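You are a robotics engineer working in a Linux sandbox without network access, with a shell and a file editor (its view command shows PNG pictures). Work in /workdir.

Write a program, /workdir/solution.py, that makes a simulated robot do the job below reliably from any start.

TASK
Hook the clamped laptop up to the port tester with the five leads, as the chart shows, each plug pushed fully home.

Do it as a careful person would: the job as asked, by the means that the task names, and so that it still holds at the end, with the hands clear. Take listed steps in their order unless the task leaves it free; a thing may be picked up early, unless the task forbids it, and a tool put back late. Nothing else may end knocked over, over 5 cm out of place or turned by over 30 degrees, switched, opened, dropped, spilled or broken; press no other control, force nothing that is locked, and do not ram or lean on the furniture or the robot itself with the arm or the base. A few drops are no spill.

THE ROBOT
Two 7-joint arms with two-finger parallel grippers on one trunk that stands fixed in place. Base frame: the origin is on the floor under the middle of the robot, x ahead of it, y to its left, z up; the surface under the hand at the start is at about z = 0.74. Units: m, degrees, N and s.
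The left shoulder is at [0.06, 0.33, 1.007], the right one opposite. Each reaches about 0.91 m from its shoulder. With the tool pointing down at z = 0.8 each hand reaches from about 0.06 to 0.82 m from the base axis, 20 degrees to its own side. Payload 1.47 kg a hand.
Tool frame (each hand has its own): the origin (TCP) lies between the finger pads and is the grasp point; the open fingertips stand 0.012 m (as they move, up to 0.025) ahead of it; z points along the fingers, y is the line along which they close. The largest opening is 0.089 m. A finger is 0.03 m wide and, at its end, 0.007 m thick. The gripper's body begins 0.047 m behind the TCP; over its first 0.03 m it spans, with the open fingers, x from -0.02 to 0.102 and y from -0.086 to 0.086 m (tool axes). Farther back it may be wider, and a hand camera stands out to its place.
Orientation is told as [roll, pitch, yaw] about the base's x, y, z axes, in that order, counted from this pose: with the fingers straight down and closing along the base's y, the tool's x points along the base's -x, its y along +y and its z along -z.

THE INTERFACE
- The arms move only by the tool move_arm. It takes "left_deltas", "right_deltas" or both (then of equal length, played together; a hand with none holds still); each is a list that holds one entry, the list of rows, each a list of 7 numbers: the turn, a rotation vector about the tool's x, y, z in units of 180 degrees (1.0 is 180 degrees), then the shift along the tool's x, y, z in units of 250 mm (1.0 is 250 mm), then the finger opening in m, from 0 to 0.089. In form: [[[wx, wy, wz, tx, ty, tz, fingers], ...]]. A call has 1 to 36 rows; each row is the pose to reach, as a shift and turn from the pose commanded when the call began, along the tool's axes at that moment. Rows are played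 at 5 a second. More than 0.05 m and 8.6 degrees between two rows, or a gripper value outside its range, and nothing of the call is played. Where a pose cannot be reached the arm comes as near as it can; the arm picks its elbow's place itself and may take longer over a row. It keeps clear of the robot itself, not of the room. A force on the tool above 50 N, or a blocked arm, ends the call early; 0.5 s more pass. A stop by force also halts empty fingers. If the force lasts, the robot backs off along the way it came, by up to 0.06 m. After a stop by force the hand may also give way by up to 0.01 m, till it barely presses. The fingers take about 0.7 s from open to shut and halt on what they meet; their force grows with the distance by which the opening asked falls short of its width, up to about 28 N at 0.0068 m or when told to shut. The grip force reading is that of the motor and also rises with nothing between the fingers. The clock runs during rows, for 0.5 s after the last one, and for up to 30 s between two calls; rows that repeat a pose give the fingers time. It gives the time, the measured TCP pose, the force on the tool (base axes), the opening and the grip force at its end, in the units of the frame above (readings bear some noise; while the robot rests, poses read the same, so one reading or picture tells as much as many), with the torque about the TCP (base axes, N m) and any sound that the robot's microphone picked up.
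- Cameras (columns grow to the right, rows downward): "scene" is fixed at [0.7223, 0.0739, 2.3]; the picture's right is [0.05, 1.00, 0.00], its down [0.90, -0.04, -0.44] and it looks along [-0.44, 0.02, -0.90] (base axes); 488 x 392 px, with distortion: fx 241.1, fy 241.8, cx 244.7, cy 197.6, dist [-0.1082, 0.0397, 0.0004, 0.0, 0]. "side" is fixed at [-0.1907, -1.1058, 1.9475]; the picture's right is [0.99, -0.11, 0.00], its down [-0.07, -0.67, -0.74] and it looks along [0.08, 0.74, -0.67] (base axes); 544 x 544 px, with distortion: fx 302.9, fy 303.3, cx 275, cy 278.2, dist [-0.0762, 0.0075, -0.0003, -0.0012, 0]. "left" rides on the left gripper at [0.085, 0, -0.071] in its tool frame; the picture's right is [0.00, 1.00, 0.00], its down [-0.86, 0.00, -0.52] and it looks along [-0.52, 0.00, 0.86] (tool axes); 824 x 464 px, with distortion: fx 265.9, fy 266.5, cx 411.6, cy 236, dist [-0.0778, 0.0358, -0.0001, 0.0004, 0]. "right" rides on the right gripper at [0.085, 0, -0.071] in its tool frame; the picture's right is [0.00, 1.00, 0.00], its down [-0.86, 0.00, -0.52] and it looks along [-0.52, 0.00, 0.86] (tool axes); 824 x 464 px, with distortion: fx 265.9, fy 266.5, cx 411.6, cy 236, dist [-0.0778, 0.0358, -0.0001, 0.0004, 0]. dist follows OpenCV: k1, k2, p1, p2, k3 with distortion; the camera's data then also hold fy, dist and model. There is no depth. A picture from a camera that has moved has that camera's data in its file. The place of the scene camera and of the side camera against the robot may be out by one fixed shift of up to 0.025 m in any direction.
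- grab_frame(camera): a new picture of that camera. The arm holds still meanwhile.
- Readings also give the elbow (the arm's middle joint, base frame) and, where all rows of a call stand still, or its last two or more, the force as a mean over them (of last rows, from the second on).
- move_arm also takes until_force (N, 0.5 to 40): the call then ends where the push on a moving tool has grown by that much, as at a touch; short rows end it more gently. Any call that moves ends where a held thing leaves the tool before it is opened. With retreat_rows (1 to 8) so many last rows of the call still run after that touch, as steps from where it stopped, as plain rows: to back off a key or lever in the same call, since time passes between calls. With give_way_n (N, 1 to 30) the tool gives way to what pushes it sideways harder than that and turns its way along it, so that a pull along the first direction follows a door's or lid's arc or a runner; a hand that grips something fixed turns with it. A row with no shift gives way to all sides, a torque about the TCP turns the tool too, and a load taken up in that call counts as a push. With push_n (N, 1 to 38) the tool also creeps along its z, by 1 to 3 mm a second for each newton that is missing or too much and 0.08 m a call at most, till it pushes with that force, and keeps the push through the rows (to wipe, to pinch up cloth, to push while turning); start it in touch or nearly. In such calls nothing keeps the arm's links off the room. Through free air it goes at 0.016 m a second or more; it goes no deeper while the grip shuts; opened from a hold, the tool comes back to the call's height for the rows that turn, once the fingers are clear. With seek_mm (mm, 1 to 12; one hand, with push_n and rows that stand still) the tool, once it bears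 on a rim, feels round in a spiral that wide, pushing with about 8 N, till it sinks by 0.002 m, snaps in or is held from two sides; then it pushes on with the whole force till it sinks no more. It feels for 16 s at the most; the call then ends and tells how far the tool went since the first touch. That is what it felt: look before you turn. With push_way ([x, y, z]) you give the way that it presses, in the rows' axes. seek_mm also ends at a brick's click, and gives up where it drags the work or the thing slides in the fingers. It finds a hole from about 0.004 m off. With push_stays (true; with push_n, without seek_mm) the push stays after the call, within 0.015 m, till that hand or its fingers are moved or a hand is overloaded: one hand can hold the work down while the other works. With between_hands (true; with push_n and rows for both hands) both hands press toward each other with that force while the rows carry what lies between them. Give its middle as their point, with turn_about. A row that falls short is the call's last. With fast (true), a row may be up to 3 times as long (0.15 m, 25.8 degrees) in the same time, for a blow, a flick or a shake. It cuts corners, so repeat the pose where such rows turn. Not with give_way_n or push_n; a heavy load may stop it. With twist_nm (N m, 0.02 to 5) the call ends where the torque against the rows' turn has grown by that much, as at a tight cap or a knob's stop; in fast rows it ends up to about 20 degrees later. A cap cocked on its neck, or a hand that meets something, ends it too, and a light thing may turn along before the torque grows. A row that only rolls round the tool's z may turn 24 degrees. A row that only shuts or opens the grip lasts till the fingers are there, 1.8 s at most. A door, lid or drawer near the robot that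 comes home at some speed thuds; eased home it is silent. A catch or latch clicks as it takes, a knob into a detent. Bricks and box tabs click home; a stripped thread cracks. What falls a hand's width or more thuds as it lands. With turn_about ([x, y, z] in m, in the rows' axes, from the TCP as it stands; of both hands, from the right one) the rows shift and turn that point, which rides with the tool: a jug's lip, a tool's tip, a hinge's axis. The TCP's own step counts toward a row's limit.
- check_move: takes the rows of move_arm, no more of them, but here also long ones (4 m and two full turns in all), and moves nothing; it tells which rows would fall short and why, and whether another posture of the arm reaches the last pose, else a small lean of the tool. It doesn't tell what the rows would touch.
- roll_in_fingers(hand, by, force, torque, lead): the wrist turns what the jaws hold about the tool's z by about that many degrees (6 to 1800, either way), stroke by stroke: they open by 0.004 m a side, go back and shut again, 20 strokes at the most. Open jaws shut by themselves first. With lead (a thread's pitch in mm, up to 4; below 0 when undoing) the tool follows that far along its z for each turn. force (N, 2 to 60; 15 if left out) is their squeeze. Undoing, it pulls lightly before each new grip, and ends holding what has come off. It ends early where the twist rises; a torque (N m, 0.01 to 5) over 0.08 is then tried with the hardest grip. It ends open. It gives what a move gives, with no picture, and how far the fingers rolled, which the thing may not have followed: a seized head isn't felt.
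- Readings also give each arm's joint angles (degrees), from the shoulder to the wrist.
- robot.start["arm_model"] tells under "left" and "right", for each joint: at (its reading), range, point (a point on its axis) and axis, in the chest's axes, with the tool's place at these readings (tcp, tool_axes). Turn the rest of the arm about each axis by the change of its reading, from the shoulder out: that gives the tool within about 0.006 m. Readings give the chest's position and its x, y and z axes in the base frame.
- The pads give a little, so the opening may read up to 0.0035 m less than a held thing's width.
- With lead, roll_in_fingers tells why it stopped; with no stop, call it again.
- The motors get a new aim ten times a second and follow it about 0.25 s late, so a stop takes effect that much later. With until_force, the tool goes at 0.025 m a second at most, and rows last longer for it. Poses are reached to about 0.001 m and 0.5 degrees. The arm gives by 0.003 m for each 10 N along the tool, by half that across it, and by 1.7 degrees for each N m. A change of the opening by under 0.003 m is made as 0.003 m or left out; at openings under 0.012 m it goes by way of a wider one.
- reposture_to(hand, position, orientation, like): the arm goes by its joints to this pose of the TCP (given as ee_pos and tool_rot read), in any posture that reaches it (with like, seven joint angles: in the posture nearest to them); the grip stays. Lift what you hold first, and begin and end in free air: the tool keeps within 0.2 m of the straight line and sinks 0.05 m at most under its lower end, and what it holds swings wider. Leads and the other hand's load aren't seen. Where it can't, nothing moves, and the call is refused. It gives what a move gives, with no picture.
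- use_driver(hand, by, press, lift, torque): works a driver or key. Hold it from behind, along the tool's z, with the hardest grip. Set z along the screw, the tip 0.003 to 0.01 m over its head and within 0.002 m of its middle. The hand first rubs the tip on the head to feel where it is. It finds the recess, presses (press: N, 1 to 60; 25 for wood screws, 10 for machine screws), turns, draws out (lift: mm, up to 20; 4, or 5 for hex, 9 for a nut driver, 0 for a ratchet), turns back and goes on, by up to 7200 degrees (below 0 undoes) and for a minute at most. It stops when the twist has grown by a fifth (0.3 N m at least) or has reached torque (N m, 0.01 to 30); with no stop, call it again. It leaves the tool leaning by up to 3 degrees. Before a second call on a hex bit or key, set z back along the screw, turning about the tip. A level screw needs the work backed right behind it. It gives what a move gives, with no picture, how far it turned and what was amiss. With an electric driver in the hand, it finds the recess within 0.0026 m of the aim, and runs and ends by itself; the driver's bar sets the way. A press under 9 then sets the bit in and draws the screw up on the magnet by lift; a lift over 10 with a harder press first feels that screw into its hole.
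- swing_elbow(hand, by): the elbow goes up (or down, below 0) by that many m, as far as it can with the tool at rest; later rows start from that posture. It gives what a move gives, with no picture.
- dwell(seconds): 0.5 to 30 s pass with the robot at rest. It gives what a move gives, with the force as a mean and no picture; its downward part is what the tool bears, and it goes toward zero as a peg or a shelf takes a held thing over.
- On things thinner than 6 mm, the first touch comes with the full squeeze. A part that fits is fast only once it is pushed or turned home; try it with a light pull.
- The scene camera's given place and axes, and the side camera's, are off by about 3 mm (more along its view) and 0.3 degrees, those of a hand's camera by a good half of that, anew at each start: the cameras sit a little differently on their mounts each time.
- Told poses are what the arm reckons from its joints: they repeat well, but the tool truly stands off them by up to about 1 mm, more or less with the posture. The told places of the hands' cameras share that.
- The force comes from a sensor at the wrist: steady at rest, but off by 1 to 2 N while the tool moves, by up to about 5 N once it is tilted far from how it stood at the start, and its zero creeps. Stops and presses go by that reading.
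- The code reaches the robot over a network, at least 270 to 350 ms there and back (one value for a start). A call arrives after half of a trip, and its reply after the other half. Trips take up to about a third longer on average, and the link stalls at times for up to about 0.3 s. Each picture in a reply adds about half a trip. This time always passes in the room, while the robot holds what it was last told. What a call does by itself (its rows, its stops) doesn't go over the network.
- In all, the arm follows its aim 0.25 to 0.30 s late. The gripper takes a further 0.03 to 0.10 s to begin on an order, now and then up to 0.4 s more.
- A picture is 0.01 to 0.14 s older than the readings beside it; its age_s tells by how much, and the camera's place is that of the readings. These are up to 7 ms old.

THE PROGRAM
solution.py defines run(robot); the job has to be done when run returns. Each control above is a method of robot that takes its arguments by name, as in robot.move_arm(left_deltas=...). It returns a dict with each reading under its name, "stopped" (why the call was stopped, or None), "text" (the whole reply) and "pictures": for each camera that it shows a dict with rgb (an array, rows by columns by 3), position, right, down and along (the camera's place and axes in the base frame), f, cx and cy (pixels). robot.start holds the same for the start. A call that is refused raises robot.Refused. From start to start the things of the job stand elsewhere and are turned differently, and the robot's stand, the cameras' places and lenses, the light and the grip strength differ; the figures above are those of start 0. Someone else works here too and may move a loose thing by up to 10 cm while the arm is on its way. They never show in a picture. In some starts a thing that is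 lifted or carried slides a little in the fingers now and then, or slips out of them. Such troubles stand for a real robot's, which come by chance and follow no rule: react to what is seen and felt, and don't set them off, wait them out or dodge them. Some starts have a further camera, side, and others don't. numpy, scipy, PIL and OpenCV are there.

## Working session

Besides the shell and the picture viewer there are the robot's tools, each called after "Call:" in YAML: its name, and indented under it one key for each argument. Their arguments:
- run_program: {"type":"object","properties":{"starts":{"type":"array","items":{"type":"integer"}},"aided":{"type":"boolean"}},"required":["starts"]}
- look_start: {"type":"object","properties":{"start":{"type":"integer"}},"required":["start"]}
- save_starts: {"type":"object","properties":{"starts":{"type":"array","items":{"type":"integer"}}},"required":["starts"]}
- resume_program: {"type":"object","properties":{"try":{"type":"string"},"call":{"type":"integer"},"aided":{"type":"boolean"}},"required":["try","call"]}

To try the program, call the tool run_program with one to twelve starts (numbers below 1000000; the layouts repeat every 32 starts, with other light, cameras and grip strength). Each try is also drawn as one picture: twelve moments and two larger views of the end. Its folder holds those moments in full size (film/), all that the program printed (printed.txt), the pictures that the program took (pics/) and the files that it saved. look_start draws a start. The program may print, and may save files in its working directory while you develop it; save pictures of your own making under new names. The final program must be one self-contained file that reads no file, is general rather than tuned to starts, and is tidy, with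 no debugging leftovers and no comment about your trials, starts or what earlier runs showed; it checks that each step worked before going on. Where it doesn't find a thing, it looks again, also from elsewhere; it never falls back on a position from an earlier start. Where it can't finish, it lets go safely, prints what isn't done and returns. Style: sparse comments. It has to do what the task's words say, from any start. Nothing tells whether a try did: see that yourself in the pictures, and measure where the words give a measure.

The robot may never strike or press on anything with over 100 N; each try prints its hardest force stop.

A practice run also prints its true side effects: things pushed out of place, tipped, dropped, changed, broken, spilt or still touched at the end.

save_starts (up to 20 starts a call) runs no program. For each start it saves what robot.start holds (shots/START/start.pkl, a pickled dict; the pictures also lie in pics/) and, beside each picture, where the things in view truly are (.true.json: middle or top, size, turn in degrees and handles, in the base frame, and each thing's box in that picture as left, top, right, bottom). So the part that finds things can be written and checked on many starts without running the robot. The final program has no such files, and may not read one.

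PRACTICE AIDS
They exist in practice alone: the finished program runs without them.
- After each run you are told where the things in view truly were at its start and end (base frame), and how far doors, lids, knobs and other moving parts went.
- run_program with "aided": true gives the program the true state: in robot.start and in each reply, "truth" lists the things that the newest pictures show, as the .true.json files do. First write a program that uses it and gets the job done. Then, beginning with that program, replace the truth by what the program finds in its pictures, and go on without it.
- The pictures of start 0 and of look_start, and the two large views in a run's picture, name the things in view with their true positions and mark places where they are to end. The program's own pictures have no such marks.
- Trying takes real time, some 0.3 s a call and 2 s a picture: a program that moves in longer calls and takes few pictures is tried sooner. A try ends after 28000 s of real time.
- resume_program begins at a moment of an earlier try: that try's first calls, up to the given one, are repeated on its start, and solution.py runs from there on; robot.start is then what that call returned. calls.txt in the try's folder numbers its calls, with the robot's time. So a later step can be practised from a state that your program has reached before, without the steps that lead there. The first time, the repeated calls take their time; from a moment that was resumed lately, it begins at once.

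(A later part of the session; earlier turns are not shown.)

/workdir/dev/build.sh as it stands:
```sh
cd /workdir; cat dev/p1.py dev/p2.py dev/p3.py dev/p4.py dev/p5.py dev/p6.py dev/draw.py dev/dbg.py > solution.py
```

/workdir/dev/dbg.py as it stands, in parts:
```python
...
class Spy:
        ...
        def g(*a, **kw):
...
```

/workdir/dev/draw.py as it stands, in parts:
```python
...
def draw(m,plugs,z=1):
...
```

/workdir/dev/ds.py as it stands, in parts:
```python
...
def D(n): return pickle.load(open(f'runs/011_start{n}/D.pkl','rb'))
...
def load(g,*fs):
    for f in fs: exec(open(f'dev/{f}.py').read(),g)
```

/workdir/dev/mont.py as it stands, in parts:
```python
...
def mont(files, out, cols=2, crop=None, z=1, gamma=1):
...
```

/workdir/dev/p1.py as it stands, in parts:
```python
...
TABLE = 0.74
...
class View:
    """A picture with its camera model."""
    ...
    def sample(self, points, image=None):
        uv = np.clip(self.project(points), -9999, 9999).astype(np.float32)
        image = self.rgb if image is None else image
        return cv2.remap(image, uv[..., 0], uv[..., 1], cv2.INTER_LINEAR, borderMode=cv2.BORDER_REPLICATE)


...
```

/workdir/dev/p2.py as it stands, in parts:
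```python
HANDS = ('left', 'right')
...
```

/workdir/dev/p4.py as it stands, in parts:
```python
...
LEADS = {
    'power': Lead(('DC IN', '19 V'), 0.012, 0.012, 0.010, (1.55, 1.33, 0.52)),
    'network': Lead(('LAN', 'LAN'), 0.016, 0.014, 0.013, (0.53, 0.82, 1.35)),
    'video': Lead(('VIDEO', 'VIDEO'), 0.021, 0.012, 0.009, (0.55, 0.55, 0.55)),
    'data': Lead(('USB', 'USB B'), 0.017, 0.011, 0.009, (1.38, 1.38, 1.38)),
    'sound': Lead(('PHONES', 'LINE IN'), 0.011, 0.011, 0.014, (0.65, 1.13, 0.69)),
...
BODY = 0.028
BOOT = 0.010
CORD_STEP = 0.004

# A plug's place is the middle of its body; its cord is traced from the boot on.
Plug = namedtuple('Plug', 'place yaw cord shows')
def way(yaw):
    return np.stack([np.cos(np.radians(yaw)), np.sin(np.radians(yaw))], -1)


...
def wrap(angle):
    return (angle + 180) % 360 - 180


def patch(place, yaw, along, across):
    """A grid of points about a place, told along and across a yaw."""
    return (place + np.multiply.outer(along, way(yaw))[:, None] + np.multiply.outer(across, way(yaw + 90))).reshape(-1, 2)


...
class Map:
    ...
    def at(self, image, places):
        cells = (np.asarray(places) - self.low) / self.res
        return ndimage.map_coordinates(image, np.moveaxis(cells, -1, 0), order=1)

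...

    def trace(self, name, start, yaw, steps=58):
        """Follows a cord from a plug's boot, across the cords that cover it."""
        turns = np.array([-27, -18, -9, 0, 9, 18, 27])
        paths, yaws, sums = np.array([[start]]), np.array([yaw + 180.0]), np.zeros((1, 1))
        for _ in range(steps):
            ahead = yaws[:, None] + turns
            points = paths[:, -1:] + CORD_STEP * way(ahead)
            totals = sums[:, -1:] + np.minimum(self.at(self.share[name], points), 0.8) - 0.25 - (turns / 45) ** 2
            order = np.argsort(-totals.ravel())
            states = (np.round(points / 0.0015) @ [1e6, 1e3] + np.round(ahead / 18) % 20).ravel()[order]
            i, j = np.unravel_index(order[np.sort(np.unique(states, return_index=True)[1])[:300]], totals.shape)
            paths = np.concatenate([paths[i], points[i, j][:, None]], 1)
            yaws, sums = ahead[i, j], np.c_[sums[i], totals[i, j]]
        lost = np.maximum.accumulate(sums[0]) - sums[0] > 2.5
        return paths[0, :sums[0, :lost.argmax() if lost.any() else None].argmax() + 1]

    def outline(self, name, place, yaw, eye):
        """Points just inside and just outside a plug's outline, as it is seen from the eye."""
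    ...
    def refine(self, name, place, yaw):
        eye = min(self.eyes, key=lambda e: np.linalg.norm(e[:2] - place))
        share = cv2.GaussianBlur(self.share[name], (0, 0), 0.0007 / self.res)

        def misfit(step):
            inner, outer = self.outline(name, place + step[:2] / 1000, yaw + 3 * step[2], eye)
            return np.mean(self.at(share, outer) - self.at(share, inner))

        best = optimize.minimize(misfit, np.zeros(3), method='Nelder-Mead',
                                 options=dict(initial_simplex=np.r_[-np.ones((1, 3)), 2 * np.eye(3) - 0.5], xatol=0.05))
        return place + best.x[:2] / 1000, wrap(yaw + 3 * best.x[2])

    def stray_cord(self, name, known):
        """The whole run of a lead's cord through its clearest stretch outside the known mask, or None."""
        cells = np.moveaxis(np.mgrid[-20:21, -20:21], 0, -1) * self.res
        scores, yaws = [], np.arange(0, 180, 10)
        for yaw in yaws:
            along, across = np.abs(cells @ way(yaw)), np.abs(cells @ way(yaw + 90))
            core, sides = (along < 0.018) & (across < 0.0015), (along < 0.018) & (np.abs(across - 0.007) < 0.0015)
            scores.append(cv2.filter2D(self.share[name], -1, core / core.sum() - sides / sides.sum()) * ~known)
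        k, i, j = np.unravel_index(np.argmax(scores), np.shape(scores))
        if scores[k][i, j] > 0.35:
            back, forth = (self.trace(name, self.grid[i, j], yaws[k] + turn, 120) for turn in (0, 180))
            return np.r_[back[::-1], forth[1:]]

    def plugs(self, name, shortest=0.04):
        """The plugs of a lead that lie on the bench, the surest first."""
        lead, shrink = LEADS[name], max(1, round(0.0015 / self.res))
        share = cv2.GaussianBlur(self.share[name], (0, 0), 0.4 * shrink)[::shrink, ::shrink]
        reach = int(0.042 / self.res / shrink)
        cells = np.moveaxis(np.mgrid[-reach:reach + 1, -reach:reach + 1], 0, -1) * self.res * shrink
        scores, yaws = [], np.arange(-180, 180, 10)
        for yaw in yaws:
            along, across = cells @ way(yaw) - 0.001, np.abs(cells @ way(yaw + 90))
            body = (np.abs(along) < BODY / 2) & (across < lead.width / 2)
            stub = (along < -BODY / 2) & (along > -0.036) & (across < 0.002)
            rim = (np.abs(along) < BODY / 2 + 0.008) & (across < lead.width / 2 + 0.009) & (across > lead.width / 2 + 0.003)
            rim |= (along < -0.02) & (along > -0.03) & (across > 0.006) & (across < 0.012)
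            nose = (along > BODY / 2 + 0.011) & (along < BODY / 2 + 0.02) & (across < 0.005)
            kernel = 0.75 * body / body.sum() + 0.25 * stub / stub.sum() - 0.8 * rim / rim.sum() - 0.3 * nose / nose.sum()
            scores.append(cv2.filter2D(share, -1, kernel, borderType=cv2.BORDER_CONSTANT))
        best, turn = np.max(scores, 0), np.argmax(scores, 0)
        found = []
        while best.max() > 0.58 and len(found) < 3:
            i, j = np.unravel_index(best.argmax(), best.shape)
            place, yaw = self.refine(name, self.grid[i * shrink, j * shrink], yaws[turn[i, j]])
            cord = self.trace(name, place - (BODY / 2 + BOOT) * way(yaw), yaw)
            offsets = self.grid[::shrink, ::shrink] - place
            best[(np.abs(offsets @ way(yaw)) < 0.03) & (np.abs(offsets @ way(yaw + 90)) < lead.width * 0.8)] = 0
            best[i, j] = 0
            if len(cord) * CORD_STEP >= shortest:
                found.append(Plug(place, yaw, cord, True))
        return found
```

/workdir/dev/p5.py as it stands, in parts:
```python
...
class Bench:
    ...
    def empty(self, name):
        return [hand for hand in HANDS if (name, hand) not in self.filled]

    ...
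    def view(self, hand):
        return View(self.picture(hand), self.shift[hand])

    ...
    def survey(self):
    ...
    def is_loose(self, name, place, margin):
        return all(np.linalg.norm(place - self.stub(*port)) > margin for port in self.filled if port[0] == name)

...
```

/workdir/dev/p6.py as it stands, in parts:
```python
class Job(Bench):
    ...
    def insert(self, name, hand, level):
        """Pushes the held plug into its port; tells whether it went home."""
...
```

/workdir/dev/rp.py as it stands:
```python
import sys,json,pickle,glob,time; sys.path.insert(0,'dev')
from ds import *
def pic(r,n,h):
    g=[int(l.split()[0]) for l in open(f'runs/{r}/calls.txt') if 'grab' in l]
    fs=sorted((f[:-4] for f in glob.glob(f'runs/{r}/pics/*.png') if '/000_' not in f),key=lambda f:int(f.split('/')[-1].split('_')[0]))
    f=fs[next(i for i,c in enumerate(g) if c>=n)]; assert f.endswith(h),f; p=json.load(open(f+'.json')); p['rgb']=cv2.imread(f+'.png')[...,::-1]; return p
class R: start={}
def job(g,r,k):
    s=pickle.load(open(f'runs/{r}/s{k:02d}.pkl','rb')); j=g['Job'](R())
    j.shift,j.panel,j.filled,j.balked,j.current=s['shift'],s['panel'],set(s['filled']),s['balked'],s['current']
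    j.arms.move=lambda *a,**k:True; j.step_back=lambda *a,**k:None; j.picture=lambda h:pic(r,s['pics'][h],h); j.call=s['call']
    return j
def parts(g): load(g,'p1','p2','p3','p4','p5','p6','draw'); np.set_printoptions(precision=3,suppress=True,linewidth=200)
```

View /workdir/v/b.png

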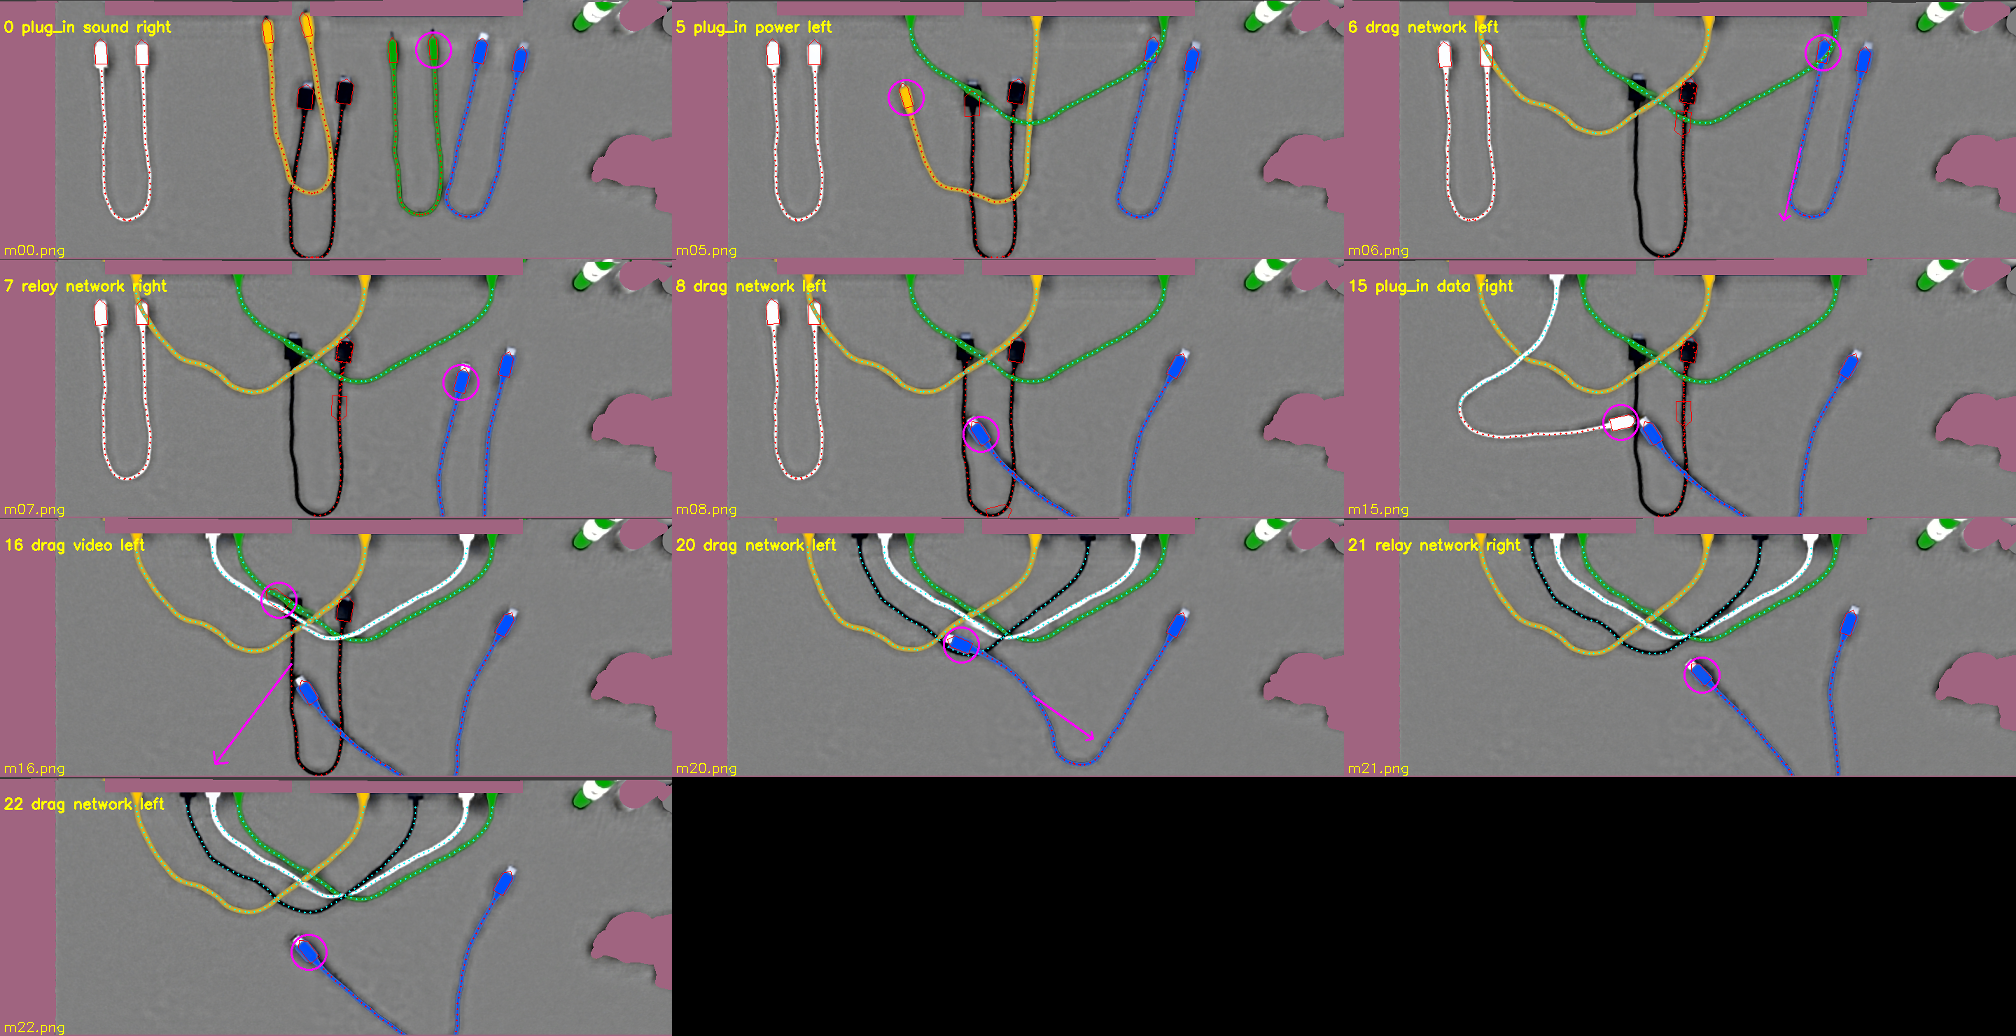

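View /workdir/v/a.png

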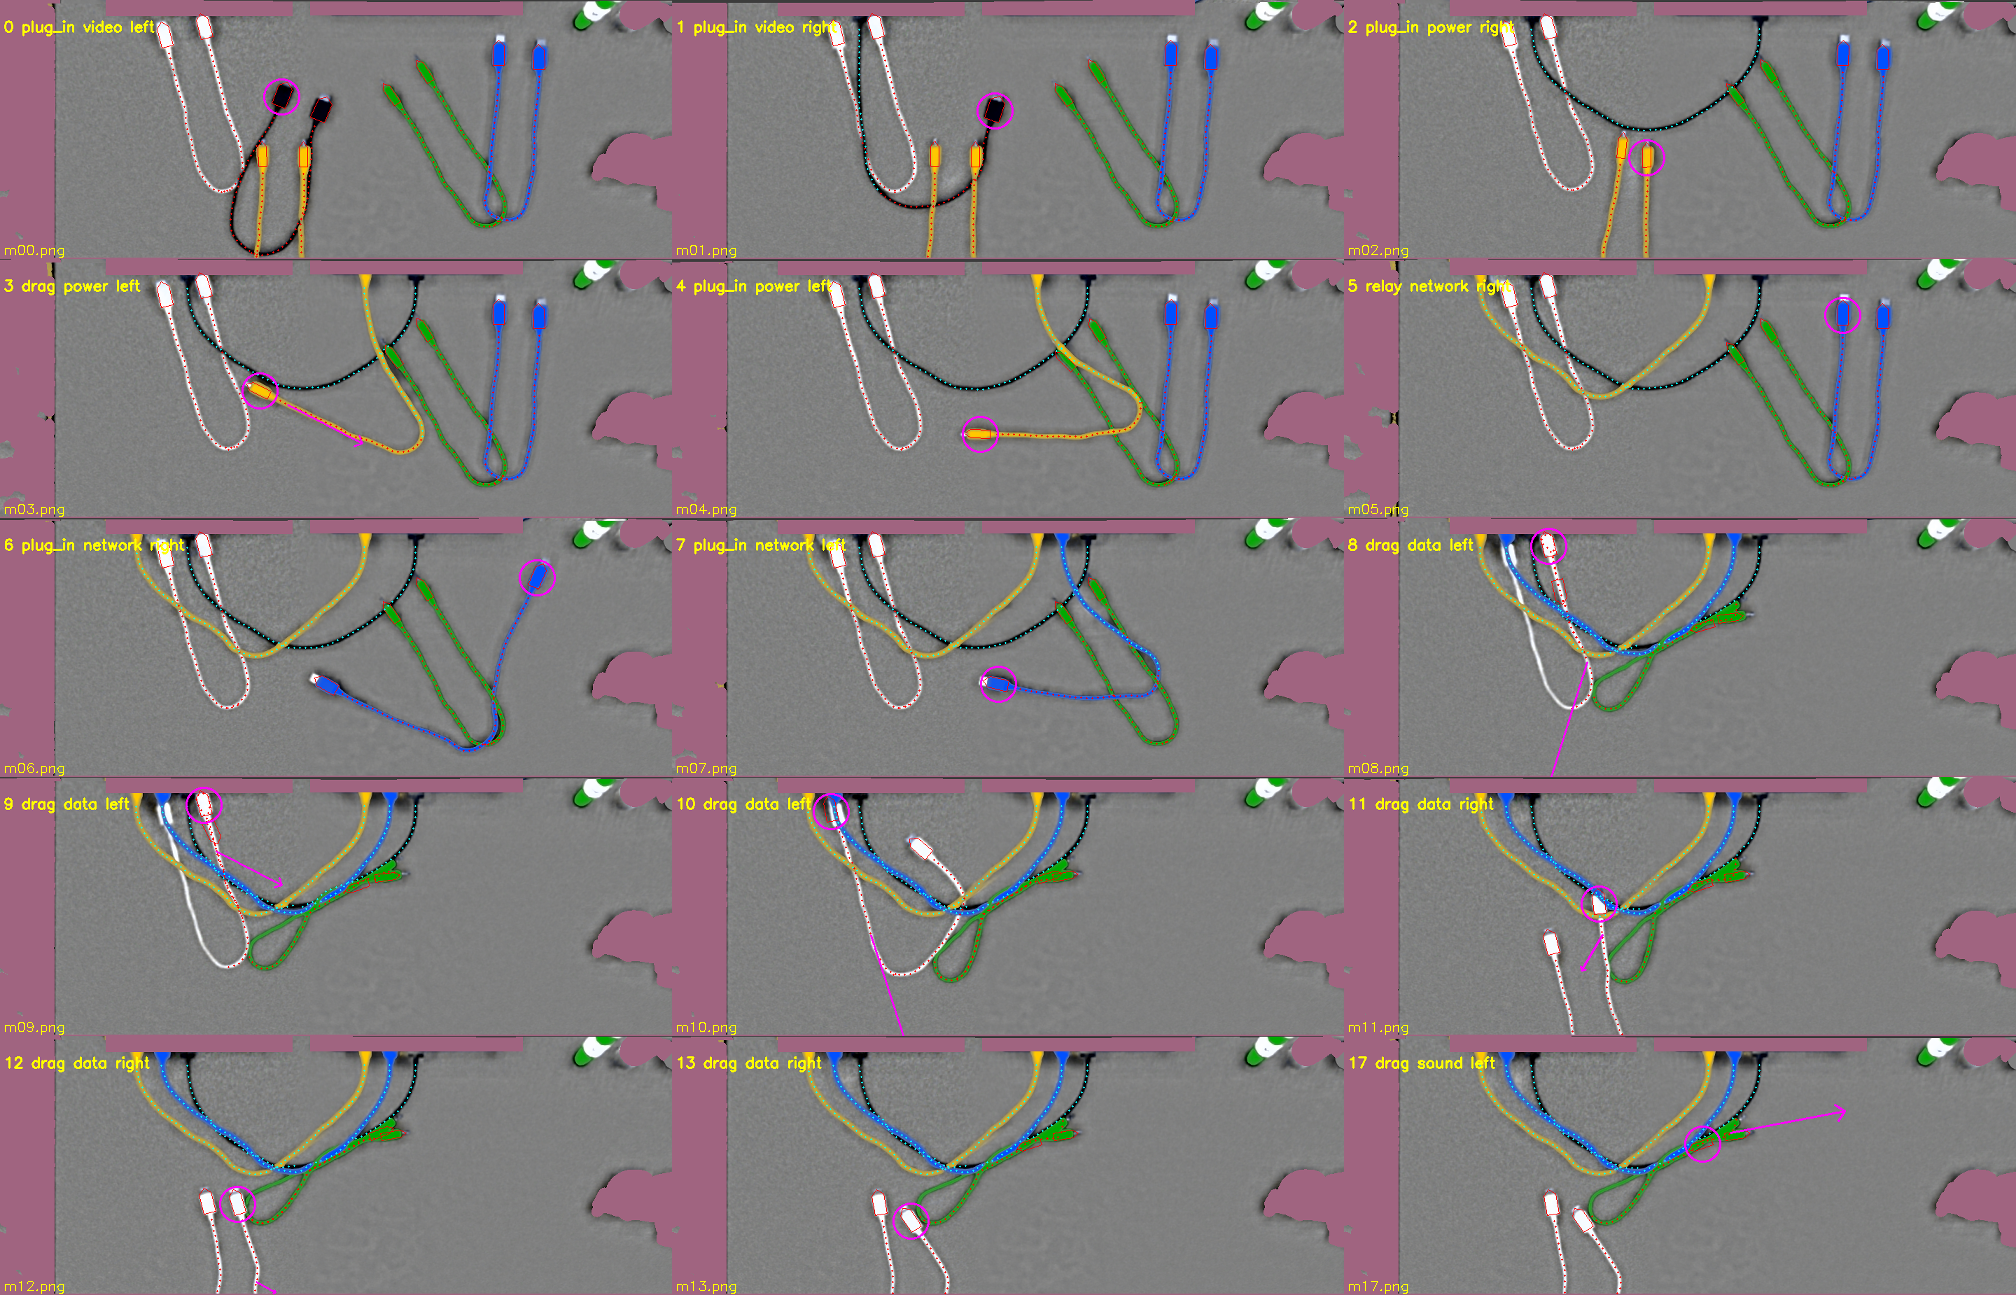

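```bash
cd /workdir && cat dev/ds.py dev/t6.py dev/mont.py; ls runs/011_start4 runs/011_start4/pics; ls shots; python -c "import mujoco" 
```

```text
import pickle, numpy as np, cv2, sys
sys.path.insert(0,'dev')
import mont
def D(n): return pickle.load(open(f'runs/011_start{n}/D.pkl','rb'))
def bgr(p): return np.ascontiguousarray(p['rgb'][::-1,::-1,::-1])
def load(g,*fs):
    for f in fs: exec(open(f'dev/{f}.py').read(),g)
import sys,time; sys.path.insert(0,'dev')
from ds import *
load(globals(),'p1','p2','p3','p4','p5','p6','draw')
np.set_printoptions(precision=3,suppress=True,linewidth=200)
cal=pickle.load(open('dev/cal.pkl','rb'))
class R: start={}
for n in range(12):
  d=D(n); j=Job(R()); j.panel={h:np.array(d['coarse'][h],float) for h in HANDS}; j.current=None
  for h in HANDS: j.panel[h][0]=0.635+round((j.panel[h][0]-0.635)/0.05)*0.05
  j.arms.move=lambda *a,**k:True; j.view=lambda h:View(d['survey'][h]['pic'],cal[n,h])
  t0=time.time(); j.survey(); t1=time.time()
  o=[]
  for k in LEADS:
    s=j.next_step(k); o.append(f'{k[0]}:{s[1].__name__}/{s[2][1][0]} u{j.urgency(k):.1f}' if s else k+' none')
    if s and s[1].__name__=='drag': t=time.time(); b=j.best_drag(k,*s[2]); o[-1]+=' c%.1f %.1fs'%(b[0] if b else -1,time.time()-t)
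    if s and s[1].__name__=='relay': b=j.best_spot(k,s[2][0],s[2][2]); o[-1]+=' (%.2f,%.2f)'%(j.face-b[0][0],b[0][1]-j.middle)
  print(n,o)
import cv2, numpy as np, sys
def mont(files, out, cols=2, crop=None, z=1, gamma=1):
    ims=[]
    for f in files:
        im=cv2.imread(f) if isinstance(f,str) else f
        if crop: im=im[crop[1]:crop[3],crop[0]:crop[2]]
        if z!=1: im=cv2.resize(im,None,fx=z,fy=z,interpolation=cv2.INTER_CUBIC)
        if gamma!=1: im=(255*(im/255.)**gamma).astype(np.uint8)
        im=im.copy()
        if isinstance(f,str): cv2.putText(im,f.split('/')[-1],(3,im.shape[0]-5),0,0.45,(0,255,255),1)
        ims.append(im)
    H=max(i.shape[0] for i in ims); W=max(i.shape[1] for i in ims)
    ims=[cv2.copyMakeBorder(i,0,H-i.shape[0],0,W-i.shape[1],0) for i in ims]
    while len(ims)%cols: ims.append(np.zeros_like(ims[0]))
    cv2.imwrite(out,np.vstack([np.hstack(ims[i:i+cols]) for i in range(0,len(ims),cols)]))
runs/011_start4:
D.pkl
calls.txt
film
film.png
pics
printed.txt
solution.py

runs/011_start4/pics:
000_left.json
000_left.png
000_right.json
000_right.png
000_scene.json
000_scene.png
000_side.json
000_side.png
002_left.json
002_left.png
003_right.json
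003_right.png
006_left.json
006_left.png
007_right.json
007_right.png
011_left.json
011_left.png
014_left.json
014_left.png
019_right.json
019_right.png
023_right.json
023_right.png
0
1
10
11
12
13
14
15
2
3
4
5
6
7
8
9
```

```bash
cd /workdir && cat > dev/t11.py <<'E'
import sys,time; sys.path.insert(0,'dev')
from ds import *
load(globals(),'p1','p2','p3','p4','p5','p6','draw')
np.set_printoptions(precision=2,suppress=True,linewidth=200)
cal=pickle.load(open('dev/cal.pkl','rb'))
class R: start={}
ims=[]
for n in range(12):
  d=D(n); j=Job(R()); j.panel={h:np.array(d['coarse'][h],float) for h in HANDS}; j.current=None
  for h in HANDS: j.panel[h][0]=0.635+round((j.panel[h][0]-0.635)/0.05)*0.05
  j.step_back=lambda *a,**k:True; j.view=lambda h:View(d['survey'][h]['pic'],cal[n,h])
  j.survey(); o=[]
  names=list(LEADS)
  for a in range(5):
    for b in range(a+1,5):
      for p in j.plugs[names[a]]:
        for q in j.plugs[names[b]]:
          fine=lambda c:np.stack([np.interp(np.arange(0,len(c)-1,.25),np.arange(len(c)),c[:,k]) for k in (0,1)],1)
          A,B=fine(p.cord),fine(q.cord); g=distance.cdist(A,B)
          lab,c=ndimage.label(g.min(1)<0.002)
          for l in range(1,c+1):
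            pts=A[lab==l]
            o.append('%s/%s %.2f %.2f(%d)'%(names[a][0],names[b][0],j.map.at(j.map.share[names[a]],pts).mean(),j.map.at(j.map.share[names[b]],pts).mean(),len(pts)))
  print(n,o)
  im,P=draw(j.map,{}); cv2.putText(im,str(n),(5,45),0,0.9,(0,255,255),2); ims.append(im)
mont.mont(ims,'v/a.png',3,z=0.7)
E
python dev/t11.py
```

```text
0 ['p/v 0.42 0.00(5)']
1 ['p/d 0.83 0.00(4)', 'p/d 0.70 0.00(6)']
2 ['v/s 0.99 0.24(10)', 'v/s 0.36 0.45(4)']
3 ['p/v 0.51 0.00(5)', 'p/v 0.49 0.00(4)', 'p/v 0.54 0.00(4)', 'p/v 0.54 0.00(5)']
4 ['p/v 0.53 0.00(4)', 'p/v 0.37 0.00(6)', 'n/s 0.94 0.00(6)', 'n/s 0.10 0.66(5)']
5 ['v/s 0.00 0.82(6)', 'v/s 0.00 0.82(7)']
6 []
7 ['p/d 0.08 0.76(5)', 'v/s 0.01 0.75(6)', 'v/s 0.05 0.67(6)', 'v/s 0.94 0.17(36)']
8 []
9 ['p/v 0.41 0.00(5)', 'p/v 0.43 0.00(5)', 'p/v 0.51 0.00(5)', 'p/s 0.76 0.00(7)', 'p/s 0.28 0.53(4)', 'v/s 0.30 0.44(6)', 'v/s 0.00 0.84(4)', 'v/s 0.00 0.88(4)']
10 []
11 []
```

View /workdir/v/a.png

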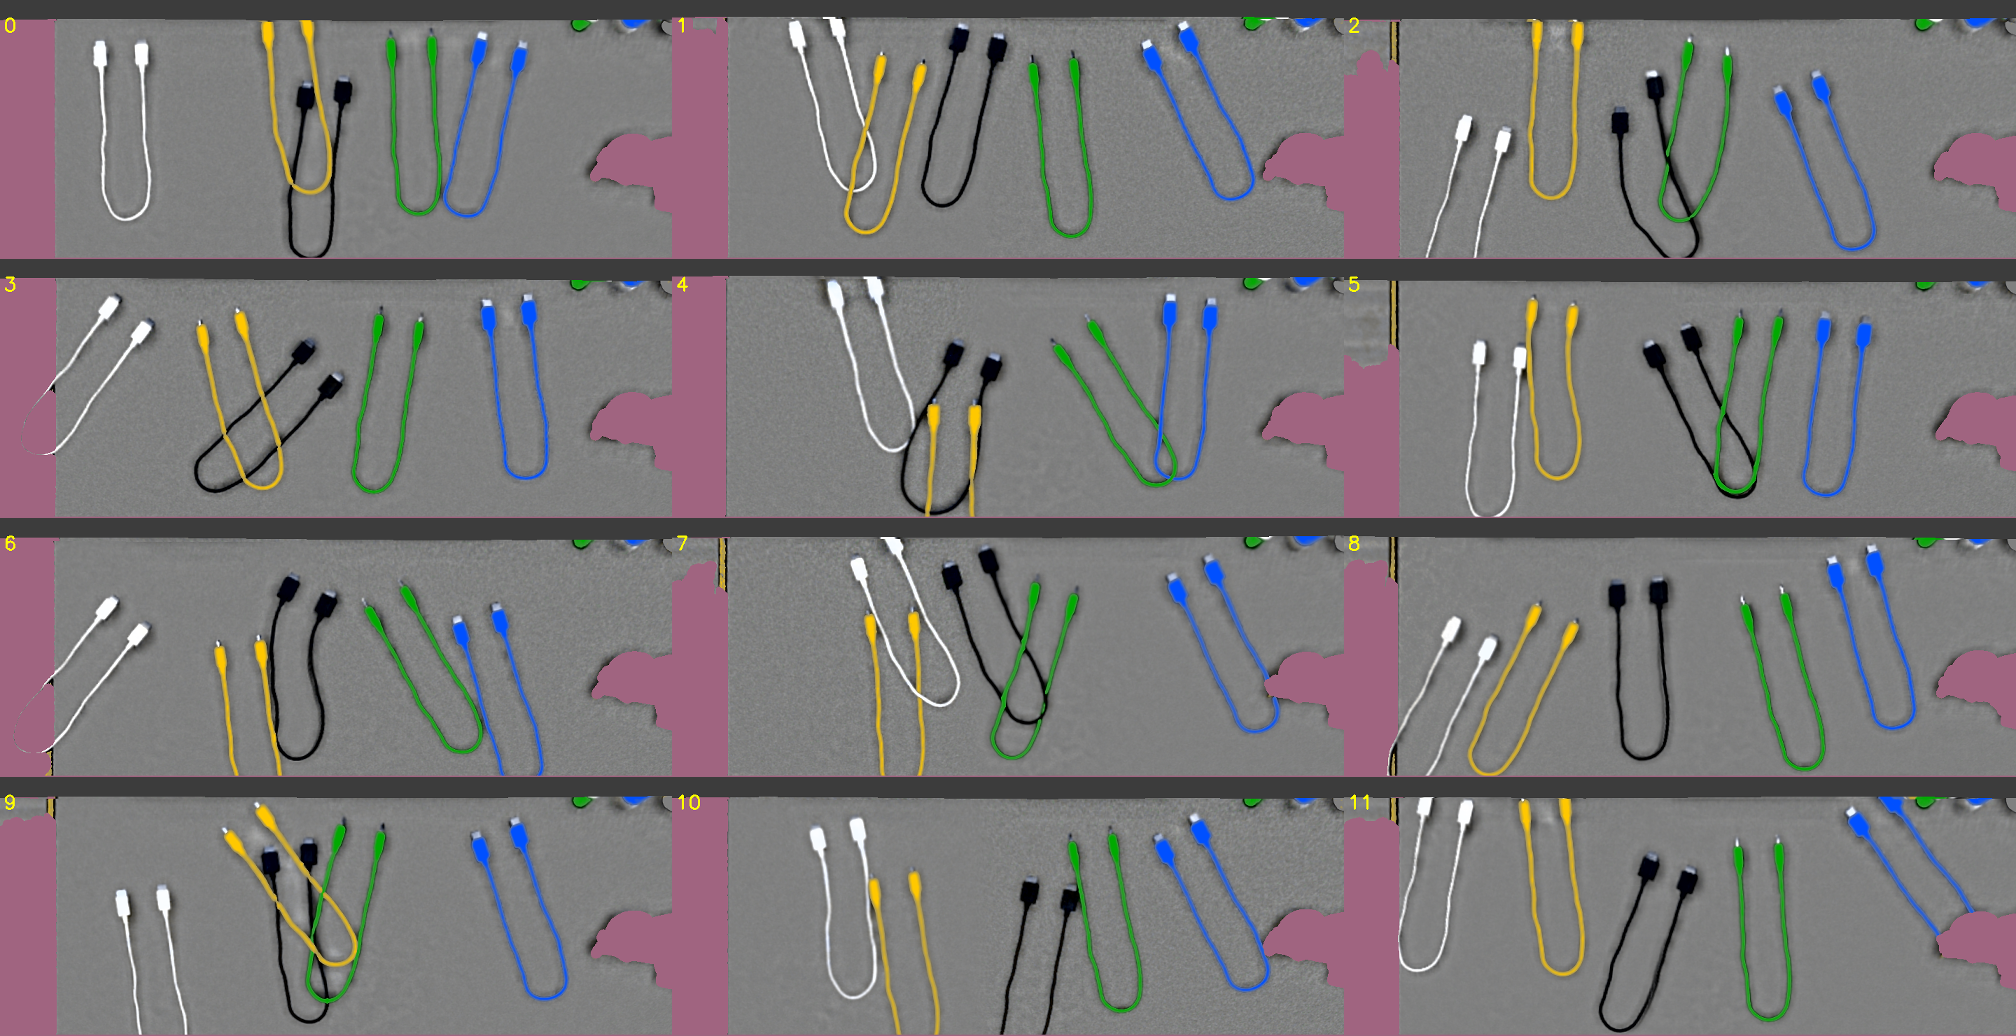

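```bash
cd /workdir && cat > dev/t12.py <<'E'
import sys; sys.path.insert(0,'dev')
from rp import *
parts(globals())
out=[]
for r,ks in (('017_start3',range(0,17,2)),('017_start8',range(0,7)),('017_start0',[0,4,5,6,8,15,16,20]),('017_start4',[0,2,3,5,7,8,9,10,11,12])):
  for k in ks:
    j=job(globals(),r,k); j.covered_plug=lambda n:[]; j.survey(); m=j.map; o=[]
    for n in LEADS:
      if not j.empty(n): continue
      sh=cv2.GaussianBlur(m.share[n],(0,0),0.7)
      for p in m.plugs(n):
        if not j.is_loose(n,p.place,0.03): continue
        i,u=m.outline(n,p.place,p.yaw,min(m.eyes,key=lambda e:np.linalg.norm(e[:2]-p.place)))
        c=np.mean(m.at(sh,i)-m.at(sh,u)); body=m.at(m.share[n],patch(p.place,p.yaw,np.linspace(-.012,.012,9),np.linspace(-.3,.3,3)*LEADS[n].width)).reshape(9,3).mean(1)
        o.append('%s%.0f/%.0f'%(n[0],100*c,100*body.min()))
    L=[]
    if k==0:
      for n in LEADS:
        a,b=j.plugs[n]; c=m.trace(n,a.cord[0],a.yaw,130); g=np.linalg.norm(c-b.place,axis=1); L.append((int(g.argmin()),round(float(g.min()),3)))
    print(r[-6:],k,' '.join(o),L)
E
python dev/t12.py
```

```text
start3 0 p37/91 p36/93 n43/98 n40/100 v46/87 v57/98 d48/98 d56/100 s39/91 s41/91 [(120, 0.004), (120, 0.007), (119, 0.008), (0, 0.062), (120, 0.001)]
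start3 2 n42/99 n40/100 v43/95 v59/94 d47/100 d56/100 s40/94 s40/90 []
start3 4 n45/99 n41/75 v43/91 v58/97 d58/100 d50/100 s40/94 s40/92 s16/26 []
start3 6 v46/94 v54/88 d48/100 d53/91 s39/90 s25/52 []
start3 8 v59/99 d49/100 d55/100 s41/92 s25/54 []
start3 10 d47/99 d57/100 s41/92 s24/45 []
start3 12 d49/100 d47/69 s40/91 s23/58 []
start3 14 s22/45 s32/17 []
start3 16 s43/89 s15/17 []
start8 0 p32/86 p30/82 n40/97 n39/98 v50/100 v45/96 d58/100 d40/93 s39/90 s40/91 [(119, 0.003), (119, 0.005), (120, 0.009), (0, 0.064), (120, 0.003)]
start8 1 p33/86 n39/97 n40/99 v49/100 v46/96 d60/100 s41/92 s38/89 []
start8 2 n42/99 n40/98 v49/100 v41/98 d55/100 d38/93 s39/92 s40/92 []
start8 3 n38/99 v47/100 v42/96 d55/100 d38/91 s39/91 []
start8 4 n40/100 n37/64 v46/100 v39/96 d57/100 d39/90 s43/85 []
start8 5 n39/99 n42/93 v38/90 d56/100 d33/74 []
start8 6 n40/100 n41/87 v37/90 d70/100 d29/69 []
start0 0 p27/78 p34/95 n40/99 n38/98 v58/97 v47/90 d63/100 d43/99 s36/86 s36/92 [(121, 0.004), (120, 0.007), (119, 0.01), (120, 0.008), (119, 0.003)]
start0 4 p34/96 p37/91 n39/99 n31/45 v53/91 v28/47 d64/100 d41/91 []
start0 5 p37/92 n40/97 n33/51 v52/93 v24/46 d62/100 d43/95 []
start0 6 n38/98 n31/41 v48/92 d47/100 d46/42 []
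start0 8 n42/92 n35/83 v47/91 d48/100 d53/43 []
start0 15 n43/98 n37/87 v46/89 d68/100 []
start0 16 n42/95 n34/82 v46/84 []
start0 20 n42/97 n35/90 []
start4 0 p35/83 p33/78 n42/99 n40/98 v54/100 v47/99 d52/100 d59/65 s37/91 s40/91 [(0, 0.063), (120, 0.006), (121, 0.01), (119, 0.006), (120, 0.004)]
start4 2 p34/78 p33/80 n38/99 n37/98 d46/100 d62/90 s37/90 s35/53 []
start4 3 p31/79 n41/99 n39/98 d49/100 d58/77 s37/86 s34/79 []
start4 5 n39/96 n38/99 d47/100 d57/78 s38/90 s36/59 []
start4 7 n40/70 d60/85 d47/100 s38/90 s35/60 []
start4 8 d54/71 s21/95 s18/38 s20/88 []
start4 9 d58/93 s21/94 s20/37 s25/85 []
start4 10 d56/100 s28/84 s24/82 s18/41 []
start4 11 d72/100 d43/16 s29/85 s22/38 s21/89 []
start4 12 d73/100 d67/100 s29/86 s24/93 s20/44 []
```

```bash
cd /workdir && cp -r dev dev_v1 && python - <<'E'
import re
s=open('dev/p4.py').read()
s=s.replace("CORD_STEP = 0.004\n","CORD_STEP = 0.004\nCORD_STEPS = 114\n")
s=s.replace("def trace(self, name, start, yaw, steps=58):","def trace(self, name, start, yaw, steps=CORD_STEPS // 2):")
s=s.replace("""        return place + best.x[:2] / 1000, wrap(yaw + 3 * best.x[2])
""","""        return place + best.x[:2] / 1000, wrap(yaw + 3 * best.x[2]), -best.fun
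""")
s=s.replace("yaws[k] + turn, 120)","yaws[k] + turn, CORD_STEPS)")
a=s.index("        found = []\n")
s=s[:a]+'''        found = []
        while best.max() > 0.58 and len(found) < 3:
            i, j = np.unravel_index(best.argmax(), best.shape)
            place, yaw, contrast = self.refine(name, self.grid[i * shrink, j * shrink], yaws[turn[i, j]])
            cord = self.trace(name, place - (BODY / 2 + BOOT) * way(yaw), yaw)
            offsets = self.grid[::shrink, ::shrink] - place
            best[(np.abs(offsets @ way(yaw)) < 0.03) & (np.abs(offsets @ way(yaw + 90)) < lead.width * 0.8)] = 0
            best[i, j] = 0
            if contrast > 0.22 and np.linalg.norm(cord - cord[0], axis=1).max() >= shortest:
                body = patch(place, yaw, np.linspace(-0.012, 0.012, 9), lead.width * np.array([-0.3, 0, 0.3]))
                bare = self.at(self.share[name], body).reshape(9, 3).mean(1).min() > 0.6
                found.append(Plug(place, yaw, cord, bool(bare and contrast > 0.26)))
        return found

    def lies_over(self, name, cord, other, other_cord):
        """At how many crossings one cord lies on the other, less those where it lies under it."""
        points = np.linspace(cord[:-1], cord[1:], 4, endpoint=False, axis=1).reshape(-1, 2)
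        labels, count = ndimage.label(distance.cdist(points, other_cord).min(1) < 0.003)

        def boldness(lead, run, places):
            # Black never shows at a crossing: it is on top where it dims the other colour.
            share = self.share[lead]
            return self.at(share, places).min() / (np.median(self.at(share, run)) + 0.01) + 0.65 * (max(LEADS[lead].tint) < 1)

        spots = [points[labels == k + 1] for k in range(count)]
        return sum(np.sign(boldness(name, cord, spot[len(spot) // 2][None]) - boldness(other, other_cord, spot[len(spot) // 2][None]))
                   for spot in spots if len(spot) < 16)
'''
s=s.replace("def plugs(self, name, shortest=0.04):","def plugs(self, name, shortest=0.03):")
open('dev/p4.py','w').write(s)
E
cat > dev/t11.py <<'E'
import sys,time; sys.path.insert(0,'dev')
from ds import *
load(globals(),'p1','p2','p3','p4','p5','p6','draw')
np.set_printoptions(precision=2,suppress=True,linewidth=200)
cal=pickle.load(open('dev/cal.pkl','rb'))
class R: start={}
ims=[]
for n in (0,1,2,3,4,5,7,9):
  d=D(n); j=Job(R()); j.panel={h:np.array(d['coarse'][h],float) for h in HANDS}; j.current=None
  for h in HANDS: j.panel[h][0]=0.635+round((j.panel[h][0]-0.635)/0.05)*0.05
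  j.step_back=lambda *a,**k:True; j.view=lambda h:View(d['survey'][h]['pic'],cal[n,h])
  j.survey(); o=[]; m=j.map
  names=list(LEADS)
  for a in range(5):
    for b in range(a+1,5):
      for p in j.plugs[names[a]]:
        for q in j.plugs[names[b]]:
          fine=lambda c:np.linspace(c[:-1], c[1:], 4, endpoint=False, axis=1).reshape(-1, 2)
          A,B=fine(p.cord),fine(q.cord); g=distance.cdist(A,B).min(1)
          lab,c=ndimage.label(g<0.002)
          for l in range(1,c+1):
            pts=A[lab==l]; P=pts[g[lab==l].argmin()]
            r=[m.at(m.share[names[x]],P[None])[0]/np.median(m.at(m.share[names[x]],C)) for x,C in ((a,A),(b,B))]
            t='%d %s/%s %.2f %.2f'%(n,names[a][0],names[b][0],*r); o.append(t)
            v=j.view('left' if P[1]>j.middle else 'right'); gx=np.linspace(.015,-.015,150)
            G=np.dstack([P[0]+gx[:,None]+0*gx,P[1]+gx[None]+0*gx[:,None],np.full((150,150),TABLE+.004)])
            im=np.clip(v.sample(G),0,255).astype(np.uint8)[...,::-1].copy(); cv2.putText(im,t,(2,12),0,0.42,(0,0,255),1); ims.append(im)
mont.mont(ims,'v/a.png',9)
E
python dev/t11.py
```

```text
(no output)
```

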